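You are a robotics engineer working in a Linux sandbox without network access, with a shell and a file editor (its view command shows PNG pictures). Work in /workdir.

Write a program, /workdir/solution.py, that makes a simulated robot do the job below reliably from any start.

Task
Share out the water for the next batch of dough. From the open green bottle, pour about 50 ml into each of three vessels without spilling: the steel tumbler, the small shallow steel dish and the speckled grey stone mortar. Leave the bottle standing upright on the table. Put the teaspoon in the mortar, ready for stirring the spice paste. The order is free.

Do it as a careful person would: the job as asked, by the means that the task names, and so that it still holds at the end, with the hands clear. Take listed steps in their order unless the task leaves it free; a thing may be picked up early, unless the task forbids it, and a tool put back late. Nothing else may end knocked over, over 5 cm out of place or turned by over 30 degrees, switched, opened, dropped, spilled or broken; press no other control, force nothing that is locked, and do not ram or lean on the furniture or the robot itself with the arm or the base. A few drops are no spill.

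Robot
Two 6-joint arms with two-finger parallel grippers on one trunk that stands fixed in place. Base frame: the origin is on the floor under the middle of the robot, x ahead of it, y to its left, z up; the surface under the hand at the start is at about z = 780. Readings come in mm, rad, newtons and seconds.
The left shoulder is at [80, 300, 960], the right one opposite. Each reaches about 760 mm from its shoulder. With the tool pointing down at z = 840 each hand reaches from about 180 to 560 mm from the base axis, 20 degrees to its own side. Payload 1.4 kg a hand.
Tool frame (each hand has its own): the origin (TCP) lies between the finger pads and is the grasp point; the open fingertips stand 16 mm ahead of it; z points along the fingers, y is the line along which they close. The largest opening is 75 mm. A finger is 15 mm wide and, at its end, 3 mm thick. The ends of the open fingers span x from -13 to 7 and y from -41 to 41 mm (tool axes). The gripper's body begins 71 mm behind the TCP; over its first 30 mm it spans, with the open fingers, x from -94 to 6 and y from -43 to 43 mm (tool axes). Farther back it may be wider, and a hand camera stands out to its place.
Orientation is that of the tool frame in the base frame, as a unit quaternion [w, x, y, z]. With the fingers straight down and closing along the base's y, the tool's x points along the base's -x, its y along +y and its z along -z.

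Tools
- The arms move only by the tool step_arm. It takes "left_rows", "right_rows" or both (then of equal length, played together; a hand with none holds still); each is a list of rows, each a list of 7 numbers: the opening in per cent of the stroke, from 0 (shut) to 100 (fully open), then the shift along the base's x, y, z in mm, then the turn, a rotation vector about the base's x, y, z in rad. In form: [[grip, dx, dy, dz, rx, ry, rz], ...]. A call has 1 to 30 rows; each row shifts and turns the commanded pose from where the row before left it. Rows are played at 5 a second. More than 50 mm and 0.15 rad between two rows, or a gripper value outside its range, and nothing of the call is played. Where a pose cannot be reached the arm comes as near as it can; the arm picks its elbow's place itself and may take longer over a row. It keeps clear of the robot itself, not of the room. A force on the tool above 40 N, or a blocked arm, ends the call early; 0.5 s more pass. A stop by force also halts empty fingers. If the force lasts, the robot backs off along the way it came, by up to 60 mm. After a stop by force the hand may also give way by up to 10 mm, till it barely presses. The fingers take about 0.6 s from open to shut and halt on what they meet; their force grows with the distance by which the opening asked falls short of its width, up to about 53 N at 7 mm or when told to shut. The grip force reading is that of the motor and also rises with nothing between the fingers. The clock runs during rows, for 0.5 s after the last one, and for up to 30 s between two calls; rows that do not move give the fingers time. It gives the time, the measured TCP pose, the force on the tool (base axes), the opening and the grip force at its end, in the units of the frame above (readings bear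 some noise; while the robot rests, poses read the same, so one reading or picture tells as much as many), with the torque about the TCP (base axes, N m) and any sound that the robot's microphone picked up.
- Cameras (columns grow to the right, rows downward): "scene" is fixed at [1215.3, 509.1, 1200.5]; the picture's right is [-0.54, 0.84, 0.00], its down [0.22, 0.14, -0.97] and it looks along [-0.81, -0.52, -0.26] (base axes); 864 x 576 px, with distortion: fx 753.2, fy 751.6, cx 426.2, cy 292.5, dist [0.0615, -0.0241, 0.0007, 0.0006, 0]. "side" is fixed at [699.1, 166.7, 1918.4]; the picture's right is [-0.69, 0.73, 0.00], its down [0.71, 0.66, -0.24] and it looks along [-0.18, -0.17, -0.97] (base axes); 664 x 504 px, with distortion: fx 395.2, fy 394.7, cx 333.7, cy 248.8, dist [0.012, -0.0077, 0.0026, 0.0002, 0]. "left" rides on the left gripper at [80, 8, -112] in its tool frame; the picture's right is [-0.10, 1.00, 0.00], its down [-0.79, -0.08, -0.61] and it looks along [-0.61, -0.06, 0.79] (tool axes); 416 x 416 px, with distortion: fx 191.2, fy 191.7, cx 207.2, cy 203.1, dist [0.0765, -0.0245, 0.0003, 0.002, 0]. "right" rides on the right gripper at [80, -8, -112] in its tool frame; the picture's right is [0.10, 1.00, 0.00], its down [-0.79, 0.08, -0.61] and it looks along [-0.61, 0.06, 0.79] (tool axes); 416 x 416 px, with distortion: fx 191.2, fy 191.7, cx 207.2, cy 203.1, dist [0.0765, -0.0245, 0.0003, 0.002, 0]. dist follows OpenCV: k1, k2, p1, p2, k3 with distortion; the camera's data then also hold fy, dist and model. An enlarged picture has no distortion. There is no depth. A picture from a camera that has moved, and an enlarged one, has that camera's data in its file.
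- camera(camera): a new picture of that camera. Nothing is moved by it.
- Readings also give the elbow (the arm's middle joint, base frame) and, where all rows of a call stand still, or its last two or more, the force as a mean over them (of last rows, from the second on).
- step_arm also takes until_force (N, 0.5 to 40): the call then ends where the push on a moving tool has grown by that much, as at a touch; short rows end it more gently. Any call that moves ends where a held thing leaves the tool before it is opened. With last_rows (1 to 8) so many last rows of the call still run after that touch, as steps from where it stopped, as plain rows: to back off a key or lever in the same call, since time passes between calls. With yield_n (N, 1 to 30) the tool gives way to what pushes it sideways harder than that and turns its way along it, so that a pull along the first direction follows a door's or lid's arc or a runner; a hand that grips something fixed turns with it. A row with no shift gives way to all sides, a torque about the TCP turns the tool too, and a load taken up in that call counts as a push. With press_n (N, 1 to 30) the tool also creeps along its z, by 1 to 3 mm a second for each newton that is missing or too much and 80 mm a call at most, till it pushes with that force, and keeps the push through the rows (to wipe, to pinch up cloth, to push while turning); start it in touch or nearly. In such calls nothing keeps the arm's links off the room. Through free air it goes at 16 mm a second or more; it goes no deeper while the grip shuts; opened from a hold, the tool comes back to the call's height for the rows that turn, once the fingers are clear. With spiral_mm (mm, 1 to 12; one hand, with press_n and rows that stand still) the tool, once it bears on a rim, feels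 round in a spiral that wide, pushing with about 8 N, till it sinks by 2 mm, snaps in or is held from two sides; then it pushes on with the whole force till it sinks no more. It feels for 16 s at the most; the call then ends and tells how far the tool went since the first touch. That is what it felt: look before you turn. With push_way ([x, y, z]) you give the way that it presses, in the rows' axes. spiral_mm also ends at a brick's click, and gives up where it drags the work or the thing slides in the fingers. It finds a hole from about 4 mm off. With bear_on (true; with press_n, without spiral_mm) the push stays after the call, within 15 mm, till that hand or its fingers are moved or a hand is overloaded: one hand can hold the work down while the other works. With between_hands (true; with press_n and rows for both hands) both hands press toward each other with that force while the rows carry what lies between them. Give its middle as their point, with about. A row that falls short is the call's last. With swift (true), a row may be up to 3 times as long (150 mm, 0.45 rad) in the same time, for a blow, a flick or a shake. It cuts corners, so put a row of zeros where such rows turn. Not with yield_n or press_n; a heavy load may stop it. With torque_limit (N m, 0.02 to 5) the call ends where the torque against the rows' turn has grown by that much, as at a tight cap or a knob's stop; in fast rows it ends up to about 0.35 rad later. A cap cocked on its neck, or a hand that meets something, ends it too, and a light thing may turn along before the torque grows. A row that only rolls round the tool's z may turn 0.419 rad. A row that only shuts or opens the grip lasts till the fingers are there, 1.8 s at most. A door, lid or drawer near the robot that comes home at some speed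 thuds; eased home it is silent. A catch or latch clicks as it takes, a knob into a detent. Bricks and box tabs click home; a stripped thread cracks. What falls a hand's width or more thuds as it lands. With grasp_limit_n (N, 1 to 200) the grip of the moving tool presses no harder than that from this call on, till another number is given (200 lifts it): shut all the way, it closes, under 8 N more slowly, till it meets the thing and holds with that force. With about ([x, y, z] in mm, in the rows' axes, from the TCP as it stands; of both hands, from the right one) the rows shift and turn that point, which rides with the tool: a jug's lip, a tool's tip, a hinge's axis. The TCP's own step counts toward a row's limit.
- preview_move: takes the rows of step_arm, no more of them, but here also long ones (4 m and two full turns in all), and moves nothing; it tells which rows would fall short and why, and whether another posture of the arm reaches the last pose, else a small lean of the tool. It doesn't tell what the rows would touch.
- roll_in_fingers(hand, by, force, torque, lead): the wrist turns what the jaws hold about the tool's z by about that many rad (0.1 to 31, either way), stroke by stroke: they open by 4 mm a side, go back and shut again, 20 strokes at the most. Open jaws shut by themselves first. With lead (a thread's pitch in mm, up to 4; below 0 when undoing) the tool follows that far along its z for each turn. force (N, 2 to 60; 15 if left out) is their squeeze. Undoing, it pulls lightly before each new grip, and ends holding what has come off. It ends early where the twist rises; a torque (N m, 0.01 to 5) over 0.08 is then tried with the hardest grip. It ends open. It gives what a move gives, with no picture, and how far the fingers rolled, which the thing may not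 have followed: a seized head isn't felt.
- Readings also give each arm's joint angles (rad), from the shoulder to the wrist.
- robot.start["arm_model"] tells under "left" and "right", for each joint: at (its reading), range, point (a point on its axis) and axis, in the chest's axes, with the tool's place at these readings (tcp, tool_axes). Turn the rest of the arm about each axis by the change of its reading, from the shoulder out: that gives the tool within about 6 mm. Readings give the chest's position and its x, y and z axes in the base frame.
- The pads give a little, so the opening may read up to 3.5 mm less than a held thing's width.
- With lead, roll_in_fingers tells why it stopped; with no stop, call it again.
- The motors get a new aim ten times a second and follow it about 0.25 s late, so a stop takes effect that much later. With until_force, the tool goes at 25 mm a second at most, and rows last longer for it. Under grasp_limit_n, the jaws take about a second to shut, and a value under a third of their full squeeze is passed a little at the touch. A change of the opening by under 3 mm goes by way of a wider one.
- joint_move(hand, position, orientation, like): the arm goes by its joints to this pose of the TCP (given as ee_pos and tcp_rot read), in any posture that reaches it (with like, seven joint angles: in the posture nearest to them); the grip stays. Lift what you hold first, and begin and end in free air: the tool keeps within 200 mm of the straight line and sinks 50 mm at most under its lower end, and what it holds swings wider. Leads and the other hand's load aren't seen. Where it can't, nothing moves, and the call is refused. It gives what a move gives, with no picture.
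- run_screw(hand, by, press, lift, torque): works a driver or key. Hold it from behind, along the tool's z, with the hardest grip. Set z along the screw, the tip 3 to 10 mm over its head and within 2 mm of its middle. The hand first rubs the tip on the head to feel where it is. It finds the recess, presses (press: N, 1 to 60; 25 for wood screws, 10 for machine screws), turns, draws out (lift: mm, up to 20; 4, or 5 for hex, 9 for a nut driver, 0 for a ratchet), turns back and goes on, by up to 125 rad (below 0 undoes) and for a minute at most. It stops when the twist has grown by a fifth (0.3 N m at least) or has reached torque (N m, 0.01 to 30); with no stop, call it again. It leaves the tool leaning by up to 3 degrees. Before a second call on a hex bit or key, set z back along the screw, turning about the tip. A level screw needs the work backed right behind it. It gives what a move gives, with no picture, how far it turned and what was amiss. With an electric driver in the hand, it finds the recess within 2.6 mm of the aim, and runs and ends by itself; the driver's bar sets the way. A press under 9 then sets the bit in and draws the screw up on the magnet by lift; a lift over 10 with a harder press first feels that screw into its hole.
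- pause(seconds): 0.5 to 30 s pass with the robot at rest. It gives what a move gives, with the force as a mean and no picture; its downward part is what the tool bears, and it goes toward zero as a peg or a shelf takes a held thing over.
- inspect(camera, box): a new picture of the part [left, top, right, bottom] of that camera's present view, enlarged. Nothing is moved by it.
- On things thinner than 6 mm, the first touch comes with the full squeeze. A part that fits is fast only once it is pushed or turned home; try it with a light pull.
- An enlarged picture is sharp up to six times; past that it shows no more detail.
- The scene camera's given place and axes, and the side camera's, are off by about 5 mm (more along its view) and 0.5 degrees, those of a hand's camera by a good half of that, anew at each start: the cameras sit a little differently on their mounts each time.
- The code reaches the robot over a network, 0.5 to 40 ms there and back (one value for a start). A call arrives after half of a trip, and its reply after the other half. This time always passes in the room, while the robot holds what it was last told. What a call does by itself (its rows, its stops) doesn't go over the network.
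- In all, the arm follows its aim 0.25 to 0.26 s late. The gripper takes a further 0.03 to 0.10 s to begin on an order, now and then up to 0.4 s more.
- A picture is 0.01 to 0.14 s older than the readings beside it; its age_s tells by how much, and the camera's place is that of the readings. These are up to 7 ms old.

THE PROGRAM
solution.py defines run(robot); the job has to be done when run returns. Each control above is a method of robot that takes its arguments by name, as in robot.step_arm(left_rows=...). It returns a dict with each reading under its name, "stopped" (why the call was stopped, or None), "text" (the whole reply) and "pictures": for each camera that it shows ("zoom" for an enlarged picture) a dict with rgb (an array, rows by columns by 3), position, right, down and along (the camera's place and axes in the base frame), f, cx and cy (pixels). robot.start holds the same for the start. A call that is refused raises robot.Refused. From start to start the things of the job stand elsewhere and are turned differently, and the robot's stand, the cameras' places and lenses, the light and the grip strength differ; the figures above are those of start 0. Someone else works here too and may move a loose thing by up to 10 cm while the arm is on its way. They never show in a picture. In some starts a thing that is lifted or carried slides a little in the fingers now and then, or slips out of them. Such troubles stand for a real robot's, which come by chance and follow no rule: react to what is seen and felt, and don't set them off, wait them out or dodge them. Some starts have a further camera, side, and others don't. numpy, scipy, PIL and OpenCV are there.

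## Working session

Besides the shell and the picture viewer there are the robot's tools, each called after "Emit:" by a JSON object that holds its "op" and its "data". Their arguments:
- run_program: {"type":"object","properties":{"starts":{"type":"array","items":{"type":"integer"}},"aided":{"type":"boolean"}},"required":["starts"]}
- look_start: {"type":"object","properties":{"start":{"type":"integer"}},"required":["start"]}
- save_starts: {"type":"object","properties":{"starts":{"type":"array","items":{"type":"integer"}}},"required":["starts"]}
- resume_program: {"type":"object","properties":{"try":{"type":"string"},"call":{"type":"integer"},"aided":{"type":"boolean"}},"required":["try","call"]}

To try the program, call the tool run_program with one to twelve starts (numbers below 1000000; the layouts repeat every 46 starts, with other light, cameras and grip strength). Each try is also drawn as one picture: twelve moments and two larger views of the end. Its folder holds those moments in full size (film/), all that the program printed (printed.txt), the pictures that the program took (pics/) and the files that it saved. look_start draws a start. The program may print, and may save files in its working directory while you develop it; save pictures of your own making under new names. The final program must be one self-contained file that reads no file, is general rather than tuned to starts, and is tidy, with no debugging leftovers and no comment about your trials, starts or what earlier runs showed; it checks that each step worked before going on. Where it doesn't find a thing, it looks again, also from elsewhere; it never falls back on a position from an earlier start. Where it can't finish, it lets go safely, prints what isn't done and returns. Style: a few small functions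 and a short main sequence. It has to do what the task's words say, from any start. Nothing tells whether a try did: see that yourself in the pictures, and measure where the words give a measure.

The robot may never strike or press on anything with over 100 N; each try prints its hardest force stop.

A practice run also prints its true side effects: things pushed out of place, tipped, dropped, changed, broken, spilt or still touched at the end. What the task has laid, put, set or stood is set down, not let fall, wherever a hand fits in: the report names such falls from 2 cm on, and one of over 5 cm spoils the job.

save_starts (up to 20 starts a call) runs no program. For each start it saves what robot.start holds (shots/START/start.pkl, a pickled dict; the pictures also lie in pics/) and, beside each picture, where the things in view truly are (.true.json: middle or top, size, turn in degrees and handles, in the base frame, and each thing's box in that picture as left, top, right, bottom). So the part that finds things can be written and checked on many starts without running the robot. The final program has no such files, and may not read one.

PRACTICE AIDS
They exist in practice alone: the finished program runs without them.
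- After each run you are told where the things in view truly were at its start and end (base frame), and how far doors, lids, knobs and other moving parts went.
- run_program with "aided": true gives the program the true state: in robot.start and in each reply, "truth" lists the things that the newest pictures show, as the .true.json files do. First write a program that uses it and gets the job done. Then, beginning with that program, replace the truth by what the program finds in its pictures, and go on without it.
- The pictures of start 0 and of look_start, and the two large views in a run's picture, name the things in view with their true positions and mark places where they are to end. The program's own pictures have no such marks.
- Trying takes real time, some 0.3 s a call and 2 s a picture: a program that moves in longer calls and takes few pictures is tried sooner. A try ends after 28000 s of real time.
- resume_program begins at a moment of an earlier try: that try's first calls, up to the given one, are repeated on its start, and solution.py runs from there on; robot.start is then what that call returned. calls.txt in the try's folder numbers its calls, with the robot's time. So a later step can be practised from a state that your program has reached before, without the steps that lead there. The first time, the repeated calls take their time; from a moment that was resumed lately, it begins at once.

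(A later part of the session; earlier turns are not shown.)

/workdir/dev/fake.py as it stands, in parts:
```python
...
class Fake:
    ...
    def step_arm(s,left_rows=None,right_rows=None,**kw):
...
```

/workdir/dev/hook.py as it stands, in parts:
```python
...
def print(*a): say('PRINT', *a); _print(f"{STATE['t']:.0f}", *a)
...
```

```bash
cd /workdir; cat src/f_job.py
```

```text
# ---------------------------------------------------------------- taking the bottle and standing it down

BODY, NECK = shift(3, 0, 112) @ turn("y", 96), shift(-2, 0, 246) @ turn("y", 130)
YAWS = turn("z", np.arange(-180, 180, 10))
ENOUGH = 12.0


def way_in(tools):
    """From above and behind, along the fingers to each grasp, and straight up."""
    back = tools @ shift(z=-75)
    return np.stack([shift(z=80) @ back, back, tools, shift(z=130) @ tools], -3)


def best_grasps(arm, spots, grip, blocks):
    """For a bottle on each spot: the ease of the best grasp, the bottle's pose turned to suit it, and how strained
    the arm is by a bent wrist or a stretched elbow."""
    poses = shift(*spots.T)[:, None] @ YAWS
    eases, joints = arm.ease(way_in(poses @ grip), blocks), arm.joints_for(poses @ grip)
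    strain = 0.06 * np.abs(joints[..., 4]) + 0.15 * np.maximum(100 - joints[..., 2], 0)
    best = range(len(spots)), (eases - strain).argmax(1)
    return eases[best], poses[best], strain[best]


def grasp_ease(kitchen, arm, grip):
    return best_grasps(arm, kitchen.things["bottle"].pose[None, :3, 3], grip, kitchen.blocks("bottle"))[0][0]


def lift_bottle(kitchen, arm, grip):
    bottle = kitchen.things["bottle"]
    bottle.pose = best_grasps(arm, bottle.pose[None, :3, 3], grip, kitchen.blocks("bottle"))[1][0]
    facing = bottle.pose[:3, :3].copy()
    kitchen.park(arm.other)
    kitchen.go_to(arm, way_in(bottle.pose @ grip)[0])
    for up, back in ((80, 75), (0, 75), (0, 52), (0, 32)):
        arm.move(shift(z=up) @ bottle.pose @ grip @ shift(z=-back))
        arm.settle()
        if kitchen.examine(arm, "bottle") > 25:
            raise Trouble("the bottle has been moved")
        bottle.pose[:3, :3] = facing
    for back in (32, 16, 0):
        arm.move(bottle.pose @ grip @ shift(z=-back), speed=60)
        arm.settle(2.5)
    arm.jaws(0, grasp_limit_n=40)
    if not (60 < arm.opening < 74 if grip is BODY else 25 < arm.opening < 45):
        raise Trouble("the fingers missed the bottle")
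    arm.bottle, arm.span = inv(grip), arm.opening
    kitchen.standing.remove("bottle")
    kitchen.lift(arm, 130)
    arm.settle(6)


def standing_grip(arm):
    """The tool's pose over the spot where it stands the bottle down. If the bottle has slid so that the hand would
    meet the table first, it is let lean a little."""
    leans = np.arange(0, 12, 2.0)
    grips = shift(z=0.55 * leans) @ turn("y", leans) @ inv(arm.bottle)
    lowest = (place_balls(grips, HAND_BALLS) @ [0, 0, 1, -1]).min(1)
    return grips[np.minimum(lowest, ENOUGH + 1).argmax()]


def free_stand(kitchen, arm, taker):
    """A free spot for the bottle: one where taker can grasp its body, or else one out of the spoon's way."""
    blocks, (spots, free) = kitchen.blocks(), kitchen.free_spots(24, 37)
    eases, poses, strain = best_grasps(arm, spots, standing_grip(arm), blocks)
    merit = 0.15 * np.minimum(free, 70) - strain - 0.01 * norm(spots - arm.tool[:3, 3], axis=1)
    if taker:
        taken, _, strain = best_grasps(taker, spots, BODY, blocks)
        eases, merit = np.minimum(eases, taken), merit - strain
    else:
        for name in kitchen.standing & {"spoon", "mortar"}:
            thing = kitchen.things[name].pose[:3, 3]
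            merit += 0.08 * np.minimum(norm(spots - thing, axis=1), 250)
            merit -= 8 * (gap_between(place_balls(poses, BOTTLE_BALLS), sight_line(kitchen.scene()[:3, 3], thing)) < 60)
    if eases.max(initial=-1) < 0:
        raise Trouble("no free spot for the bottle")
    return poses[(merit + np.minimum(eases, 22) + 9 * np.minimum(eases, ENOUGH)).argmax()]


def let_go_bottle(kitchen, arm):
    kitchen.things["bottle"].pose = shift(*(arm.tool @ arm.bottle)[:2, 3], TABLE)
    kitchen.standing.add("bottle")
    arm.bottle = None
    arm.jaws(100)
    arm.move(*way_in(arm.tools(arm.goal))[1::-1], speed=90)


def stand_bottle(kitchen, arm, taker=None):
    pose = free_stand(kitchen, arm, taker)
    kitchen.park(arm.other)
    kitchen.go_to(arm, shift(z=130) @ pose @ standing_grip(arm))
    for up in (130, 25):
        arm.move(shift(z=up) @ pose @ standing_grip(arm), speed=110)
        arm.settle()
        kitchen.examine_grip(arm)
    for up in (12, -8):
        arm.move(shift(z=up) @ pose @ standing_grip(arm), speed=35)
    arm.relax()
    let_go_bottle(kitchen, arm)
    kitchen.examine(arm, "bottle")


def sits_badly(arm):
    slide = arm.bottle @ BODY
    return norm([slide[0, 3] / 32, slide[2, 3] / 14, bearing(slide[0, 2], slide[0, 0]) / 13]) > 1


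def take_bottle(kitchen, arm):
    """Get the bottle's body squarely into this hand, first standing it on a handier spot if need be."""
    for holder in kitchen.arms:
        if holder.bottle is not None and (holder is not arm or sits_badly(arm)):
            stand_bottle(kitchen, holder, arm)
    if arm.bottle is None and grasp_ease(kitchen, arm, BODY) < ENOUGH:
        best, helper, grip = max(((grasp_ease(kitchen, helper, grip) + 5 * (helper is arm), helper, grip)
                                  for helper in kitchen.arms for grip in (NECK, BODY)), key=lambda choice: choice[0])
        if best < 5:
            raise Trouble("no hand can get at the bottle")
        lift_bottle(kitchen, helper, grip)
        stand_bottle(kitchen, helper, arm)
    if arm.bottle is None:
        lift_bottle(kitchen, arm, BODY)


# ---------------------------------------------------------------- measuring the water

LEVELS, LEVEL_VOLUMES = (0, 5, 11, 71), (0, 13, 36, 274)


def water_level(kitchen, view, rough):
    """The height of the water over the bottle's foot, from the ring that its surface draws: brighter under the far
    half of the ring, greyer under the near half."""
    bottle = copy(kitchen.things["bottle"])
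    poses = shift(*combinations(range(-4, 5), range(-4, 5), range(-8, 9))) @ rough
    bottle.pose, bottle.doubt = poses[bottle.likeness(view, poses).argmax()], (3, 3, 3, 0.6, 0.6, 0)
    adjust(kitchen.errors, [(view, bottle, bottle.pose)], learn=False, reach=3)
    heights = np.arange(1, 72, 0.25)
    middles, score = place(bottle.pose, heights[:, None] * [0, 0, 1]), 0
    x, y, _ = view.pose[:3, 3] - middles[0]
    for half, shade in ((0, (1, 0.4, -0.67)), (180, (1, 0, 0))):
        arc = turn("z", bearing(y, x) + half + np.linspace(-60, 60, 60))[:, :3, 0]
        ring = middles[:, None] + np.interp(heights, (0, 4, 10), (28, 32, 34.8))[:, None, None] * arc
        strip = np.log(np.maximum(sample(view.image, view.project(ring)) @ shade, 0.05))
        score += np.tanh(-80 * ndimage.gaussian_filter1d(strip, 2.4, axis=0, order=1)).mean(1)
    return heights[(score * (heights > 3.5)).argmax()]


def gauge(kitchen, arm):
    """Hold the bottle upright before the cameras, and read its water till two readings agree with the amount that
    is likeliest by all the readings, any of which may be wild, and by what is expected."""
    volumes, readings, (expected, doubt) = np.arange(5, 270, 0.5), np.zeros(0), kitchen.likely_water
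    for aside, lift in ((90, 210), (140, 170), (40, 240)):
        pose = shift(540, aside * arm.side, TABLE + lift) @ turn("z", -15 * arm.side)
        water = place(pose, [(0, 0, 40)])
        kitchen.watch(arm, (pose @ inv(arm.bottle))[None], water + 70 * arm.side * np.array([0, -1, 0]), water[0] + [-30, -240 * arm.side, 60])
        arm.settle(6)
        kitchen.examine_grip(arm)
        pose = arm.tool @ arm.bottle
        views = kitchen.pictures([arm.other], place(pose, [(0, 0, 30)]), 62, detail=0.5)
        readings = np.r_[readings, np.interp([water_level(kitchen, view, pose) for view in views], LEVELS, LEVEL_VOLUMES)]
        support = np.log(0.1 + np.exp(-0.5 * ((volumes[:, None] - readings) / 4.5) ** 2)).sum(1)
        volume = volumes[(support - 0.5 * ((volumes - expected) / doubt) ** 2).argmax()]
        if np.count_nonzero(np.abs(readings - volume) < 5.5) > 1:
            kitchen.likely_water = volume - 10, 20
            return volume
    kitchen.likely_water = expected, 1.4 * doubt
    raise Trouble("the water level cannot be read")


# ---------------------------------------------------------------- pouring

DOSE, DREGS, VESSELS = 50.0, 14.0, ("mortar", "tumbler", "dish")
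TILTS = (115, 105, 101.8, 100.3, 98.8, 97.5, 96.4, 95.6, 94.8, 93.95, 93, 91.9, 90.9)
TILT_VOLUMES = (5, 18, 27, 35, 45, 54, 65, 80, 100, 123, 150, 178, 206)


def tilt_for(volume):
    """The tilt of the bottle at which this much water stays in it."""
    return np.interp(volume, TILT_VOLUMES, TILTS)


def water_left(water, times, tilts, lead, longer):
    """What stays in the bottle after it went through these tilts, each truly lead degrees more, and kept the last
    some seconds longer. As over a weir, the flow grows with the tilt beyond that at which the water rests."""
    for angle in np.interp(np.arange(times[0] + 0.05, times[-1] + longer, 0.1), times, tilts):
        water = water - 0.1 * np.interp(water, (20, 100), (1.2, 5.2)) * np.maximum(angle + lead - tilt_for(water), 0) ** 1.5
    return water


def tipped(lip, spin, angle):
    """The bottle's pose when tipped about its lip toward the x of lip; short of level it is held higher."""
    rise = np.interp(angle, (70, 83, 89), (140, 55, 0))
    return shift(z=rise) @ lip @ shift(-6) @ turn("y", angle) @ shift(-15, 0, -254) @ turn("z", spin)


def plan_pour(kitchen, arm, name, steepest):
    """The best way to pour into a vessel: its ease, the lip's pose in the vessel's frame, the bottle's spin, and the
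    arm's posture. At a spin of a right angle, a swing of the bottle between the pads does not change its tilt."""
    vessel, grip = kitchen.things[name], BODY if arm.bottle is None else inv(arm.bottle)
    heading, spin, height = combinations(np.arange(-180, 180, 10), np.arange(-135, 136, 15), (22, 34, 48, 65))
    lips = shift(z=vessel.height + height) @ turn("z", heading)
    tools = tipped((vessel.pose @ lips)[:, None], spin[:, None], np.array([70, 83, 89, steepest])) @ grip
    joints = arm.joints_for(tools[:, 2])
    load = place_balls(inv(grip), BOTTLE_BALLS)
    eases = arm.ease(tools, kitchen.blocks("bottle"), load)
    eases = np.minimum(eases, 22) * (0.3 + 0.7 * ramp(joints[:, 2], 20, 65))
    merit = eases - 0.2 * height - (16 if steepest < 100 else 4) * np.abs(np.cos(np.radians(spin))) - 0.04 * np.abs(joints[:, 4])
    if name in kitchen.leads:
        merit -= 0.3 * np.minimum(np.abs(joints - kitchen.leads[name][1]).max(1), 25)
    merit += 3 * np.minimum(eases, 8)
    best = max(np.argsort(-merit)[:150], key=lambda k: merit[k] - 16 * kitchen.blindness(arm, name, arm.balls(joints[k], load)))
    return eases[best], lips[best], spin[best], joints[best]


def fitness_to_pour(kitchen, arm, name):
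    """Ranks the arms: able to fill this vessel, holding the bottle already, able to fill the rest, to grasp."""
    able = {other: min(plan_pour(kitchen, arm, other, 104)[0], ENOUGH) for other in VESSELS if other in kitchen.standing - kitchen.done}
    return able[name], arm.bottle is not None, min(able.values()), "bottle" in kitchen.standing and grasp_ease(kitchen, arm, BODY)


def let_run(arm, tools, water, goal, lead):
    """Tip the level bottle in steps till the reckoned water is down to a goal. Returns the times and the tool's poses."""
    aim, left, times, poses = 89, water, [], []
    while left > goal and len(times) < 30:
        short = min(tilt_for(goal) + 1.2, tilt_for(left) + 1.6) - lead - tilt(arm.tool @ arm.bottle)
        aim = min(aim + max(min(short, 1), short - 1.8) * (short > 0.25), tilt_for(goal) + 4)
        arm.move(*tools(aim), speed=18)
        times.append(arm.reading["t"])
        poses.append(arm.tool)
        left = water_left(water, times, tilt(poses @ arm.bottle), lead, 0.7)
    return times, poses


def tip(kitchen, arm, name, lip, spin, goal, lead):
    """Line the level bottle up with a vessel by the pictures, let it run and take it away.
    Returns the times and tilts that it went through, or None if it could not be lined up."""
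    def tools(*angles):
        return tipped(place_of_vessel @ lip, spin, np.array(angles, float)) @ inv(arm.bottle)

    vessel = kitchen.things[name]
    place_of_vessel, aim = vessel.pose, 83
    kitchen.watch_vessel(arm, tools(70, 83, 89, tilt_for(goal)), name)
    arm.settle(8)
    try:
        for _ in range(4):
            arm.move(*tools(aim), speed=90)
            arm.settle(3.5)
            kitchen.examine_grip(arm, name, learn=name not in kitchen.leads)
            miss = norm(place(arm.tool @ arm.bottle - tipped(vessel.pose @ lip, spin, aim), [(0, 0, 254)]))
            if miss > 35 or sits_badly(arm):
                return None
            place_of_vessel = vessel.pose
            if aim == 89 and miss < 8:
                break
            aim = 89
        else:
            return None
        water, kitchen.water = kitchen.water, None
        times, poses = let_run(arm, tools, water, goal, lead)
        arm.move(*tools(89), speed=50)
        kitchen.examine_grip(arm)
        return times, tilt(poses @ arm.bottle)
    finally:
        if not arm.slipped:
            arm.move(*tools(min(aim, 88), 83, 70), speed=120)


def learn_lead(kitchen, arm, left_by, lead, doubt):
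    """Read the water after a go. Returns the lead that accounts for it best; left_by reckons it from the lead."""
    most, expected, least = left_by(lead + np.array([-0.7, 0, 0.7]))
    kitchen.likely_water = expected, 2 + (most - least) / 2
    kitchen.water, leads = gauge(kitchen, arm), lead + np.linspace(-2, 2, 81)
    return leads[np.hypot((left_by(leads) - kitchen.water) / 3, (leads - lead) / (0.15 + doubt)).argmin()]


def pour(kitchen, name):
    """Pour one dose in a few goes, each of some two thirds of what is still due. The water read after each go tells
    by how much the bottle's true tilt leads the reckoned one, for as long as the arm keeps to that posture."""
    kitchen.need(name, *["bottle"] * all(arm.bottle is None for arm in kitchen.arms))
    arm = max(kitchen.arms, key=lambda arm: fitness_to_pour(kitchen, arm, name))
    for _ in range(10):
        take_bottle(kitchen, arm)
        water = kitchen.water = kitchen.water or gauge(kitchen, arm)
        given = kitchen.before.setdefault(name, water) - water
        due = min(DOSE - given, water - DREGS)
        if due < 4.5:
            print(f"{name}: {given:.0f} ml poured")
            return
        room, lip, spin, joints = plan_pour(kitchen, arm, name, tilt_for(water - due) + 2)
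        if room < 3:
            raise Trouble(f"no room to pour into the {name}")
        lead, posture = kitchen.leads.get(name, (0.7, np.inf))
        doubt = 0.1 + 0.3 * ramp(np.abs(joints - posture).max(), 5, 45)
        course = tip(kitchen, arm, name, lip, spin, water - min(due, 3.5 + 0.65 * due), lead + doubt)
        if course:
            kitchen.leads[name] = learn_lead(kitchen, arm, partial(water_left, water, *course, longer=0.35), lead, doubt), joints
    raise Trouble(f"the {name} did not get its full share")
```

```bash
cd /workdir; ls runs/030_start40; cat runs/030_start40/printed.txt; sed -n 520,600p runs/030_start40/calls.txt | cut -c1-220
```

```text
calls.txt
film.png
printed.txt
solution.py
mortar: 49 ml poured
tumbler: 48 ml poured
dish: 46 ml poured
spoon: the right arm was stopped (stopped in row 1 (right hand): the force on the tool passed its limit at 40 N (the readings are from after the stop); the commanded pose is now the measured one)
spoon: the spoon is not in the fingers
spoon: the spoon is not to be seen in the mortar
spoon: the spoon is not to be seen in the mortar
spoon: the spoon is not to be seen in the mortar
spoon: the spoon is not to be seen in the mortar
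spoon: the spoon is not to be seen in the mortar
spoon: the spoon is not to be seen in the mortar
spoon: the spoon is not to be seen in the mortar
spoon: the spoon is not to be seen in the mortar
Not done: spoon
520 599.8 s step_arm
521 602.1 s step_arm
522 602.1 s inspect
523 602.7 s inspect
524 608.6 s step_arm
525 608.6 s inspect
526 609.0 s inspect
527 611.0 s step_arm
528 611.0 s inspect
529 611.5 s inspect
530 617.1 s step_arm
531 617.8 s step_arm
532 617.8 s inspect
533 618.3 s inspect
534 619.6 s step_arm
535 620.3 s step_arm
536 620.3 s inspect
537 620.9 s inspect
538 623.7 s step_arm
539 624.8 s step_arm
540 625.7 s step_arm
541 626.4 s step_arm
542 627.1 s step_arm
543 627.9 s step_arm
544 628.6 s step_arm
545 630.0 s step_arm
546 631.0 s pause
547 632.4 s step_arm
548 634.5 s step_arm
549 636.0 s step_arm
550 637.0 s pause
551 638.2 s step_arm
552 639.3 s step_arm
553 642.5 s step_arm
554 642.5 s inspect
555 643.0 s inspect
556 644.8 s step_arm
557 644.8 s inspect
558 645.3 s inspect
559 654.8 s step_arm
560 655.7 s step_arm
561 656.4 s step_arm
562 657.1 s step_arm
563 657.1 s inspect
564 657.7 s inspect
565 658.9 s step_arm
566 658.9 s inspect
567 659.4 s inspect
568 662.4 s step_arm
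569 663.5 s step_arm
570 664.4 s step_arm
571 665.1 s step_arm
572 665.8 s step_arm
573 666.6 s step_arm
574 667.3 s step_arm
575 668.0 s step_arm
576 669.9 s step_arm
577 672.1 s step_arm
578 673.1 s pause
579 674.8 s step_arm
580 677.0 s step_arm
581 678.1 s step_arm
582 679.1 s pause
583 680.2 s step_arm
584 681.4 s step_arm
585 682.6 s step_arm
586 682.6 s inspect
587 683.2 s inspect
588 685.5 s step_arm
589 685.5 s inspect
590 686.1 s inspect
591 688.3 s step_arm
592 688.3 s inspect
593 688.9 s inspect
594 691.0 s step_arm
595 691.0 s inspect
596 691.5 s inspect
597 694.4 s step_arm
598 694.4 s inspect
599 694.9 s inspect
600 697.8 s step_arm
```

```bash
cd /workdir; diff dev/hook.py dev/hook_retake.py | cut -c1-260; ls dev; cp solution.py final_030.py
```

```text
59,60c59,60
< wrap(G, 'spoon_in_mortar', lambda r, k: say('in mortar', r, true_of('spoon'), true_of('mortar')) or STATE['brief'].append(f'in={r}'))
< wrap(G, 'lay_spoon', lambda r, k, *a: say('laid') or STATE['brief'].append('laid'))
---
> wrap(G, 'find_leaning_spoon', lambda r, k: say('in mortar', place(k.things['mortar'].pose @ r, [(-47, 0, 7)])[0], round(bearing(r[1, 0], r[0, 0])), round(tilt(r)), true_of('spoon'), k.things['mortar'].pose[:2, 3], true_of('mortar')) or STATE['brief'].append(
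> wrap(G, 'retake_spoon', lambda r, k: STATE['brief'].append('RETAKE'))
73a74,89
> 
> def _run(robot):
>     for n in ('scene', 'left', 'right'):
>         if n not in robot.start['pictures']: robot.start['pictures'].update(robot.camera(camera=n)['pictures'])
>     kitchen = Kitchen(robot)
>     resumed = robot.start['t'] > 5
>     for arm in kitchen.arms:
>         rise(arm)
>         arm.jaws(100)
>     kitchen.need("bottle", *VESSELS)
>     if not resumed:
>         attempt(kitchen, "spoon", put_spoon)
>         del kitchen.fixtures["spoon's handle"]
>         kitchen.seek_spoon = lambda: False
>     attempt(kitchen, "spoon", put_spoon)
>     attempt(kitchen, "clear hands", clear_hands)
dbg1.py
e1.py
e2.py
e3.py
e4.py
e5.py
e6.py
e7.py
e8.py
e9.py
ed.py
fake.py
fitted.pkl
grid.py
hook.py
hook_retake.py
kin.py
lib.py
opt_survey.py
probe.py
replay.py
showmaps.py
showsv.py
stub.py
t_aim.py
t_axial.py
t_axial2.py
t_cal0.py
t_cal1.py
t_cal2.py
t_clut.py
t_creep.py
t_dbg.py
t_disc.py
t_dose.py
t_dose2.py
t_dose3.py
t_dry.py
t_dry2.py
t_err.py
t_err2.py
t_exam.py
t_fill.py
t_fitall.py
t_flow.py
t_gauge.py
t_geom.py
t_goes.py
t_gpics.py
t_hand.py
t_held.py
t_inm.py
t_inm2.py
t_inm3.py
t_level0.py
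t_level1.py
t_loc.py
t_look.py
t_mask.py
t_mort.py
t_mount.py
t_moved.py
t_own.py
t_own2.py
t_plan.py
t_rect.py
t_seek.py
t_shape.py
t_shift.py
t_show.py
t_sim.py
t_sp1.py
t_sp2.py
t_spoon.py
t_sv.py
t_sv2.py
t_tint.py
t_tips.py
t_tips2.py
t_watch.py
truecams.pkl
util.py
```

View /workdir/runs/030_start40/film.png

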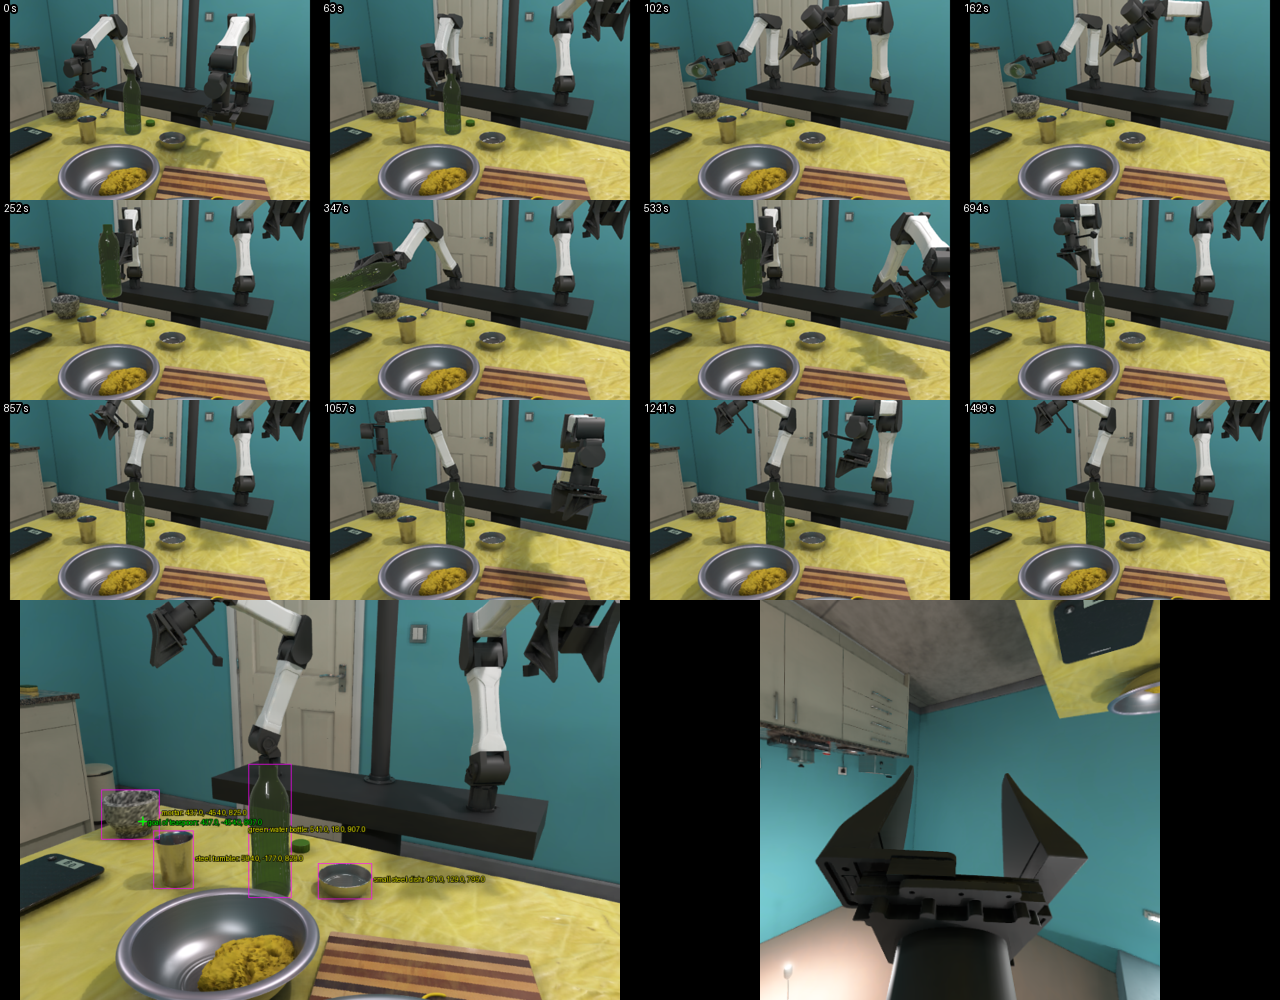

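```bash
cd /workdir; cat > solution.py <<'EOF'
import numpy as np
def show(robot, r, tag):
    out = []
    for cam in ('right', 'scene'):
        o = robot.inspect(camera=cam, box=[0, 0, 416, 416] if cam == 'right' else [100, 150, 450, 400])
        out += [(t['centre'], t.get('yaw'), t.get('tilt')) for t in o.get('truth') or [] if 'spoon' in t['name']][:1]
    print(tag, r['right_ee_pos'], r['right_tcp_rot'], r['right_force'], r['right_opening'], r.get('stopped'), r.get('sound'), out[:1])
def run(robot):
    show(robot, robot.start, 'start')
    r = robot.step_arm(right_rows=[[0, 0, 0, 0, 0, 0, 0]] * 3, grasp_limit_n=35); show(robot, r, 'shut')
    for k in range(3):
        r = robot.step_arm(right_rows=[[0, 0, 0, 15, 0, 0, 0]]); show(robot, r, 'up')
EOF
```

```text
(no output)
```

Emit:
{"op": "resume_program", "data": {"try": "030_start40", "call": 575, "aided": true}}

```text
start 40: the program ran to its end; ended at 679 s after 14 calls; force stops 1, the hardest at 40 N; side effects: none; picture: runs/031_start40/film.png
truly, at the start (base frame, mm): green water bottle middle [433.0, -67.0, 907.0], turned -8.0 degrees; steel tumbler middle [584.0, -177.0, 828.0], turned -151.0 degrees; small steel dish middle [451.0, 129.0, 795.0], turned 11.0 degrees; mortar middle [437.0, -454.0, 825.0], turned -172.0 degrees; work table top [805.0, 350.0, 780.0], turned -90.0 degrees; teaspoon middle [309.0, -316.0, 787.0], turned 27.0 degrees; bottle cap middle [330.0, -40.0, 789.0], turned -90.0 degrees; striped board middle [672.0, 359.0, 788.0], turned -73.0 degrees; kitchen scale tare button middle [654.0, -455.0, 799.0], slid to -0.0 (shut 0.0, open 2.0); hanging ring middle [622.0, 513.0, 785.0], turned to -0.4 degrees (shut -1.0, open 100.0); dough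 strand middle [710.0, 355.0, 798.0]; kitchen scale middle [740.0, -400.0, 789.0], turned -90.0 degrees; dough scrap middle [726.0, 84.0, 794.0]; dough lump middle [780.0, 138.0, 812.0]; steel mixing bowl middle [785.0, 98.0, 821.0], turned -90.0 degrees; dough ring middle [828.0, 394.0, 786.0]
truly, at the end (base frame, mm): green water bottle middle [604.0, 45.0, 907.0], turned 29.0 degrees; steel tumbler middle [584.0, -177.0, 828.0], turned -151.0 degrees; small steel dish middle [451.0, 129.0, 795.0], turned 11.0 degrees; mortar middle [437.0, -454.0, 825.0], turned -172.0 degrees; work table top [805.0, 350.0, 780.0], turned -90.0 degrees; teaspoon middle [285.0, -277.0, 787.0], turned 72.0 degrees; bottle cap middle [330.0, -40.0, 789.0], turned -90.0 degrees; kitchen scale tare button middle [654.0, -455.0, 799.0], slid to -0.0 (shut 0.0, open 2.0)
truly, parts that move: kitchen scale tare button slides from 0 (shut) to 2 (open) mm: -0 at the start, -0 to -0 on the way, -0 at the end; hanging ring turns from -1 (shut) to 100 (open) degrees: -0.4 at the start, -0.4 to -0.4 on the way, -0.4 at the end
start [269.8, -337.1, 799.7] [0.016, 0.803, 0.595, 0.038] [-4.7, -0.6, 17.3] 30.0 None None [([302.0, -290.0, 787.0], 56.0, 5)]
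shut [267.8, -335.9, 800.8] [0.01, 0.802, 0.597, 0.036] [0.0, 0.2, 1.2] 15.8 stopped in row 1 (right hand): the force on the tool passed its limit at 40 N (the readings are from after the stop); the commanded pose is now the measured one None [([299.0, -289.0, 787.0], 53.0, 5)]
up [266.0, -336.3, 813.6] [0.008, 0.803, 0.595, 0.035] [0.2, 0.9, -1.3] 0.0 None None [([285.0, -277.0, 787.0], 72.0, 18)]
up [265.7, -335.7, 828.3] [0.008, 0.803, 0.595, 0.035] [0.1, -0.3, -3.1] 0.0 None None [([285.0, -277.0, 787.0], 72.0, 18)]
up [266.3, -336.4, 842.6] [0.009, 0.803, 0.595, 0.035] [-1.3, 1.6, -1.5] 0.0 None None [([285.0, -277.0, 787.0], 72.0, 18)]
```

```bash
cd /workdir; cp final_030.py solution.py; python3 - <<'EOF'
import glob,re
for f in sorted(glob.glob('runs/02[4-9]*/log.txt')):
    L=open(f).read().split('\n')
    for i,l in enumerate(L):
        if re.search(r'jaws [lr] 40',l):
            seq=[];j=i+1
            while j<len(L) and 'jaws' not in L[j]:
                m=re.search(r' z ([\d.]+) lag (-?[\d.]+) push (-?[\d.]+)',L[j])
                if m: seq.append(f"{float(m[1])-780:.1f}/{float(m[2]):.0f}/{float(m[3]):.0f}")
                j+=1
            if len(seq)>1 and j<len(L):
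                print(f[5:].split('/')[0].replace('_start',':'),' '.join(seq),'|',re.sub(r' +',' ',L[j].split('jaws')[1].split('err')[0]))
EOF
```

```text
024:60 20.7/1/2 15.0/2/5 14.7/4/5 14.4/7/4 |  r 0 7.9 [ 313.4 -430.6 794.4] 
024:67 22.4/2/3 16.7/2/2 15.6/4/4 15.2/6/6 |  r 0 7.6 [ 443.8 -336.4 795.5] 
024:70 20.2/-0/1 14.0/-0/2 13.6/2/5 13.2/5/8 13.1/8/12 |  r 0 8.2 [ 280.2 -401.5 792.9] 
024:71 21.6/1/3 16.7/2/5 16.7/5/6 16.6/8/10 |  r 0 7.5 [ 312.9 -114.3 796.5] 
024:72 20.7/0/1 15.0/0/3 14.5/3/5 14.1/6/8 13.7/8/10 |  r 0 8.0 [ 315.3 -216.6 793.6] 
024:74 19.8/0/2 15.4/2/6 14.9/5/7 14.2/7/9 |  r 0 7.1 [ 267.2 -319.3 794.2] 
024:74 19.6/0/2 14.5/1/3 14.2/4/4 13.6/6/7 |  r 0 8.2 [ 370.5 -264.4 793.8] 
024:76 20.6/1/2 15.5/2/3 14.6/4/6 14.4/7/8 |  r 0 8.0 [ 308.2 -306. 794.3] 
024:77 19.1/-0/1 15.3/2/4 15.1/5/6 14.9/8/8 |  r 0 8.0 [ 328.4 -201.6 794.8] 
024:79 21.7/1/2 15.6/1/3 14.3/3/5 14.2/5/9 14.0/8/14 |  r 0 7.5 [ 285.9 -265.8 793.8] 
024:79 21.6/1/1 15.1/0/1 14.4/3/7 14.2/6/11 14.1/8/13 |  r 0 7.7 [ 286.2 -265.4 794.1] 
024:80 23.8/3/2 17.7/3/1 15.5/4/3 15.5/7/4 15.2/10/5 |  r 0 8.3 [ 520.7 -258.2 795.2] 
024:81 19.2/-0/2 15.0/2/5 14.8/4/6 14.5/7/9 |  r 0 8.1 [ 307.6 -247.2 794.4] 
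025:101 21.0/0/2 13.8/-1/2 13.1/2/3 13.0/4/5 12.8/7/7 |  r 0 1.8 [ 405.5 -315.9 792.6] 
025:109 21.1/2/2 15.1/2/3 14.2/4/4 14.0/7/6 |  r 0 8.2 [398.1 -25.5 794. ] 
025:110 21.2/0/2 16.2/2/6 16.0/4/14 15.7/7/19 |  r 0 7.6 [ 234.9 -234.1 795.7] 
025:111 23.7/3/1 18.8/4/2 16.3/5/4 15.9/7/7 |  r 0 7.7 [257.8 -65. 795.9] 
025:115 17.2/-0/2 13.6/2/5 13.3/5/9 12.8/7/12 |  r 0 0.3 [ 354.7 -355.8 795.1] 
025:115 18.1/0/3 13.8/2/5 13.6/5/6 13.2/8/8 |  r 0 8.1 [ 352.6 -355. 793.2] 
025:123 19.1/-0/3 14.0/1/3 13.8/4/6 13.5/6/9 |  r 0 8.0 [ 283.7 -218.3 793.6] 
025:78 19.3/-0/2 17.6/4/6 17.4/7/8 |  r 0 8.0 [ 340.8 -232.9 797.5] 
025:92 18.3/-1/2 16.5/3/4 16.4/6/5 |  r 0 8.0 [ 310.7 -469.3 796.3] 
025:93 20.3/-0/2 14.2/-0/2 13.6/2/5 13.6/5/8 13.6/8/9 |  r 0 2.1 [ 308.8 -281.5 793.3] 
025:96 19.2/-0/2 14.3/1/2 14.0/4/6 13.6/6/10 |  r 0 8.5 [ 333. -314.9 793.7] 
025:99 20.7/-0/2 14.2/-0/2 14.1/2/6 13.9/5/14 13.7/8/19 |  r 40.0 29.4 [ 244.3 -312.2 794.6] 
025:99 20.7/-0/2 14.8/0/2 14.4/3/8 13.9/5/14 13.7/8/21 |  r 0 7.3 [ 251. -310.6 793.7] 
028:115 19.4/0/2 13.7/0/2 13.3/3/5 12.9/6/8 12.7/8/11 12.9/6/8 |  r 0 8.2 [ 278.8 -361.4 792.9] 
028:123 20.4/-0/2 16.4/2/6 16.2/4/10 16.1/7/10 16.3/5/8 |  r 0 7.5 [ 334.8 -210.9 796.4] 
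028:26 21.4/4/6 20.8/9/10 21.3/7/7 |  r 0 1.9 [ 299.6 -235.3 800.6] 
028:3 19.1/-0/4 18.9/6/5 18.7/8/6 19.0/6/6 |  r 0 5.7 [ 327.8 -316.6 799. ] 
028:94 24.6/7/0 21.4/10/2 18.7/10/1 17.4/12/3 17.8/9/2 |  r 0 5.0 [ 668.6 -366.8 798.4] 
028:94 21.2/3/2 19.7/8/2 20.1/6/2 |  r 0 4.2 [ 673.2 -357.4 806.4] 
028:94 27.9/7/1 21.8/7/0 20.5/9/3 20.3/12/6 20.6/9/3 |  r 0 7.5 [304.9 158. 800.4] 
028:99 19.7/0/3 15.3/2/6 15.1/5/9 14.8/8/14 15.0/5/10 |  r 0 1.9 [ 244.1 -302.3 794.6] 
029:100 21.1/1/2 15.5/1/4 15.4/4/5 15.4/7/9 |  r 0 7.9 [ 333.3 -214.5 795.2] 
029:102 19.7/0/2 15.1/2/5 15.0/5/5 14.7/7/7 |  r 0 8.0 [ 319.4 -366.4 794.7] 
029:103 20.8/0/2 14.4/-0/2 13.6/2/5 13.6/5/7 13.7/8/9 |  r 0 7.8 [ 340.7 -276.7 793.4] 
029:104 20.0/1/2 17.4/4/7 17.2/7/12 17.4/4/7 |  r 0 1.8 [ 259.2 -320.8 797.5] 
029:105 20.4/-0/2 14.4/-0/2 12.6/1/5 12.4/4/10 12.2/7/17 12.5/4/9 |  r 0 0.0 [ 272.3 -281.1 792.6] 
029:105 18.8/-0/4 14.1/1/5 14.0/4/9 14.0/7/13 |  r 0 2.0 [ 288.3 -331.3 793.9] 
029:106 19.3/-0/1 14.6/1/5 14.4/4/5 14.1/7/7 |  r 0 8.0 [ 318. -432.8 794.1] 
029:118 21.3/1/2 15.3/1/3 14.2/3/5 14.0/6/6 13.3/8/9 |  r 0 8.1 [ 317.2 -215. 793.5] 
029:123 19.1/-0/2 15.1/2/4 14.7/4/6 14.5/7/8 |  r 0 7.8 [ 279.9 -179.7 794.6] 
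029:94 19.6/2/1 14.3/2/3 14.2/5/4 13.7/8/4 |  r 0 5.6 [ 672. -361.8 794.2] 
029:94 20.7/0/1 15.1/1/2 14.9/3/3 14.8/6/5 |  r 0 8.2 [305.9 90.3 794.8] 
029:95 21.5/1/2 16.2/2/3 14.0/2/4 13.9/5/5 13.7/8/8 |  r 0 6.4 [ 327.5 -321.8 793.8] 
029:97 17.8/-2/0 17.1/4/5 16.8/6/7 |  r 0 7.2 [ 268.8 -152.1 796.8] 
029:97 24.0/4/4 18.7/5/3 15.6/4/1 14.7/7/5 14.5/9/9 |  r 0 7.0 [ 354. -196.7 794.4] 
029:98 20.0/1/2 16.8/4/7 16.7/6/8 |  r 0 7.8 [ 310.6 -288.6 796.6] 
```

```bash
cd /workdir; cat > solution.py <<'EOF'
import numpy as np
def show(robot, r, tag):
    out = []
    for cam in ('right',):
        o = robot.inspect(camera=cam, box=[110, 130, 310, 330] if cam == 'right' else [100, 150, 450, 400])
        out += [(t['centre'], t.get('yaw'), t.get('tilt')) for t in o.get('truth') or [] if 'spoon' in t['name']][:1]
    print(tag, r['right_ee_pos'], r['right_tcp_rot'], r['right_force'], r['right_opening'], r['right_gripper_force'], str(r.get('stopped'))[:10], out[:1])
def run(robot):
    show(robot, robot.start, 'start')
    robot.inspect(camera='scene', box=[230, 260, 350, 350])
    for g in (32, 26, 20, 14, 8, 0):
        r = robot.step_arm(right_rows=[[g, 0, 0, 0, 0, 0, 0]] * 2, grasp_limit_n=35); show(robot, r, g)
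    for k in range(1):
        r = robot.step_arm(right_rows=[[0, 0, 0, 15, 0, 0, 0]]); show(robot, r, 'up')
EOF
```

```text
(no output)
```

Emit:
{"op": "resume_program", "data": {"try": "030_start40", "call": 575, "aided": true}}

```text
start 40: the program ran to its end; ended at 683 s after 16 calls; force stops 0; side effects: teaspoon is still touched; picture: runs/032_start40/film.png
truly, at the start (base frame, mm): green water bottle middle [433.0, -67.0, 907.0], turned -8.0 degrees; steel tumbler middle [584.0, -177.0, 828.0], turned -151.0 degrees; small steel dish middle [451.0, 129.0, 795.0], turned 11.0 degrees; mortar middle [437.0, -454.0, 825.0], turned -172.0 degrees; work table top [805.0, 350.0, 780.0], turned -90.0 degrees; teaspoon middle [309.0, -316.0, 787.0], turned 27.0 degrees; bottle cap middle [330.0, -40.0, 789.0], turned -90.0 degrees; striped board middle [672.0, 359.0, 788.0], turned -73.0 degrees; kitchen scale tare button middle [654.0, -455.0, 799.0], slid to -0.0 (shut 0.0, open 2.0); hanging ring middle [622.0, 513.0, 785.0], turned to -0.4 degrees (shut -1.0, open 100.0); dough strand middle [710.0, 355.0, 798.0]; kitchen scale middle [740.0, -400.0, 789.0], turned -90.0 degrees; dough scrap middle [726.0, 84.0, 794.0]; dough lump middle [780.0, 138.0, 812.0]; steel mixing bowl middle [785.0, 98.0, 821.0], turned -90.0 degrees; dough ring middle [828.0, 394.0, 786.0]
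truly, at the end (base frame, mm): green water bottle middle [604.0, 45.0, 907.0], turned 29.0 degrees; steel tumbler middle [584.0, -177.0, 828.0], turned -151.0 degrees; small steel dish middle [451.0, 129.0, 795.0], turned 11.0 degrees; mortar middle [437.0, -454.0, 825.0], turned -172.0 degrees; work table top [805.0, 350.0, 780.0], turned -90.0 degrees; teaspoon middle [274.0, -272.0, 802.0], turned 75.0 degrees; bottle cap middle [330.0, -40.0, 789.0], turned -90.0 degrees; kitchen scale tare button middle [654.0, -455.0, 799.0], slid to -0.0 (shut 0.0, open 2.0)
truly, parts that move: kitchen scale tare button slides from 0 (shut) to 2 (open) mm: -0 at the start, -0 to -0 on the way, -0 at the end; hanging ring turns from -1 (shut) to 100 (open) degrees: -0.4 at the start, -0.4 to -0.4 on the way, -0.4 at the end
start [269.8, -337.1, 799.7] [0.016, 0.803, 0.595, 0.038] [-4.7, -0.6, 17.3] 30.0 1.4 None [([302.0, -290.0, 787.0], 56.0, 5)]
32 [269.1, -337.0, 799.7] [0.013, 0.802, 0.596, 0.036] [-4.4, 1.3, 17.2] 24.6 4.8 None [([302.0, -290.0, 787.0], 56.0, 5)]
26 [269.0, -337.0, 799.7] [0.013, 0.802, 0.597, 0.037] [-2.2, -0.1, 17.0] 20.8 4.7 None [([301.0, -289.0, 787.0], 56.0, 0)]
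20 [269.2, -337.0, 799.7] [0.013, 0.803, 0.595, 0.037] [-4.2, -1.3, 17.7] 15.6 3.6 None [([300.0, -289.0, 787.0], 54.0, 5)]
14 [269.0, -336.9, 799.8] [0.012, 0.802, 0.597, 0.038] [-2.8, -1.5, 17.3] 11.1 4.0 None [([272.0, -273.0, 788.0], 84.0, 22)]
8 [268.2, -336.0, 801.0] [0.008, 0.803, 0.595, 0.037] [-0.4, -0.3, 1.3] 6.5 0.3 stopped in [([289.0, -276.0, 790.0], 63.0, 73)]
0 [269.6, -337.2, 800.9] [0.011, 0.803, 0.594, 0.039] [-0.3, 0.3, 1.8] 1.7 32.9 None [([278.0, -273.0, 791.0], 75.0, 88)]
up [265.4, -335.1, 812.2] [0.005, 0.803, 0.595, 0.036] [-0.1, 0.6, -2.1] 1.7 33.4 None [([274.0, -272.0, 802.0], 75.0, 87)]
```

```bash
cd /workdir; ls runs/032_start40/pics | head -30; python3 - <<'EOF'
import cv2,glob,numpy as np
fs=sorted(glob.glob('runs/032_start40/pics/*.png'))
ims=[cv2.resize(cv2.imread(f),(420,420)) for f in fs][-9:]
while len(ims)%3: ims.append(ims[0]*0)
cv2.imwrite('v/m.png',np.vstack([np.hstack(ims[i:i+3]) for i in range(0,len(ims),3)]))
EOF
```

```text
626_zoom.json
626_zoom.png
627_zoom.json
627_zoom.png
629_zoom.json
629_zoom.png
631_zoom.json
631_zoom.png
633_zoom.json
633_zoom.png
635_zoom.json
635_zoom.png
637_zoom.json
637_zoom.png
639_zoom.json
639_zoom.png
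641_zoom.json
641_zoom.png
```

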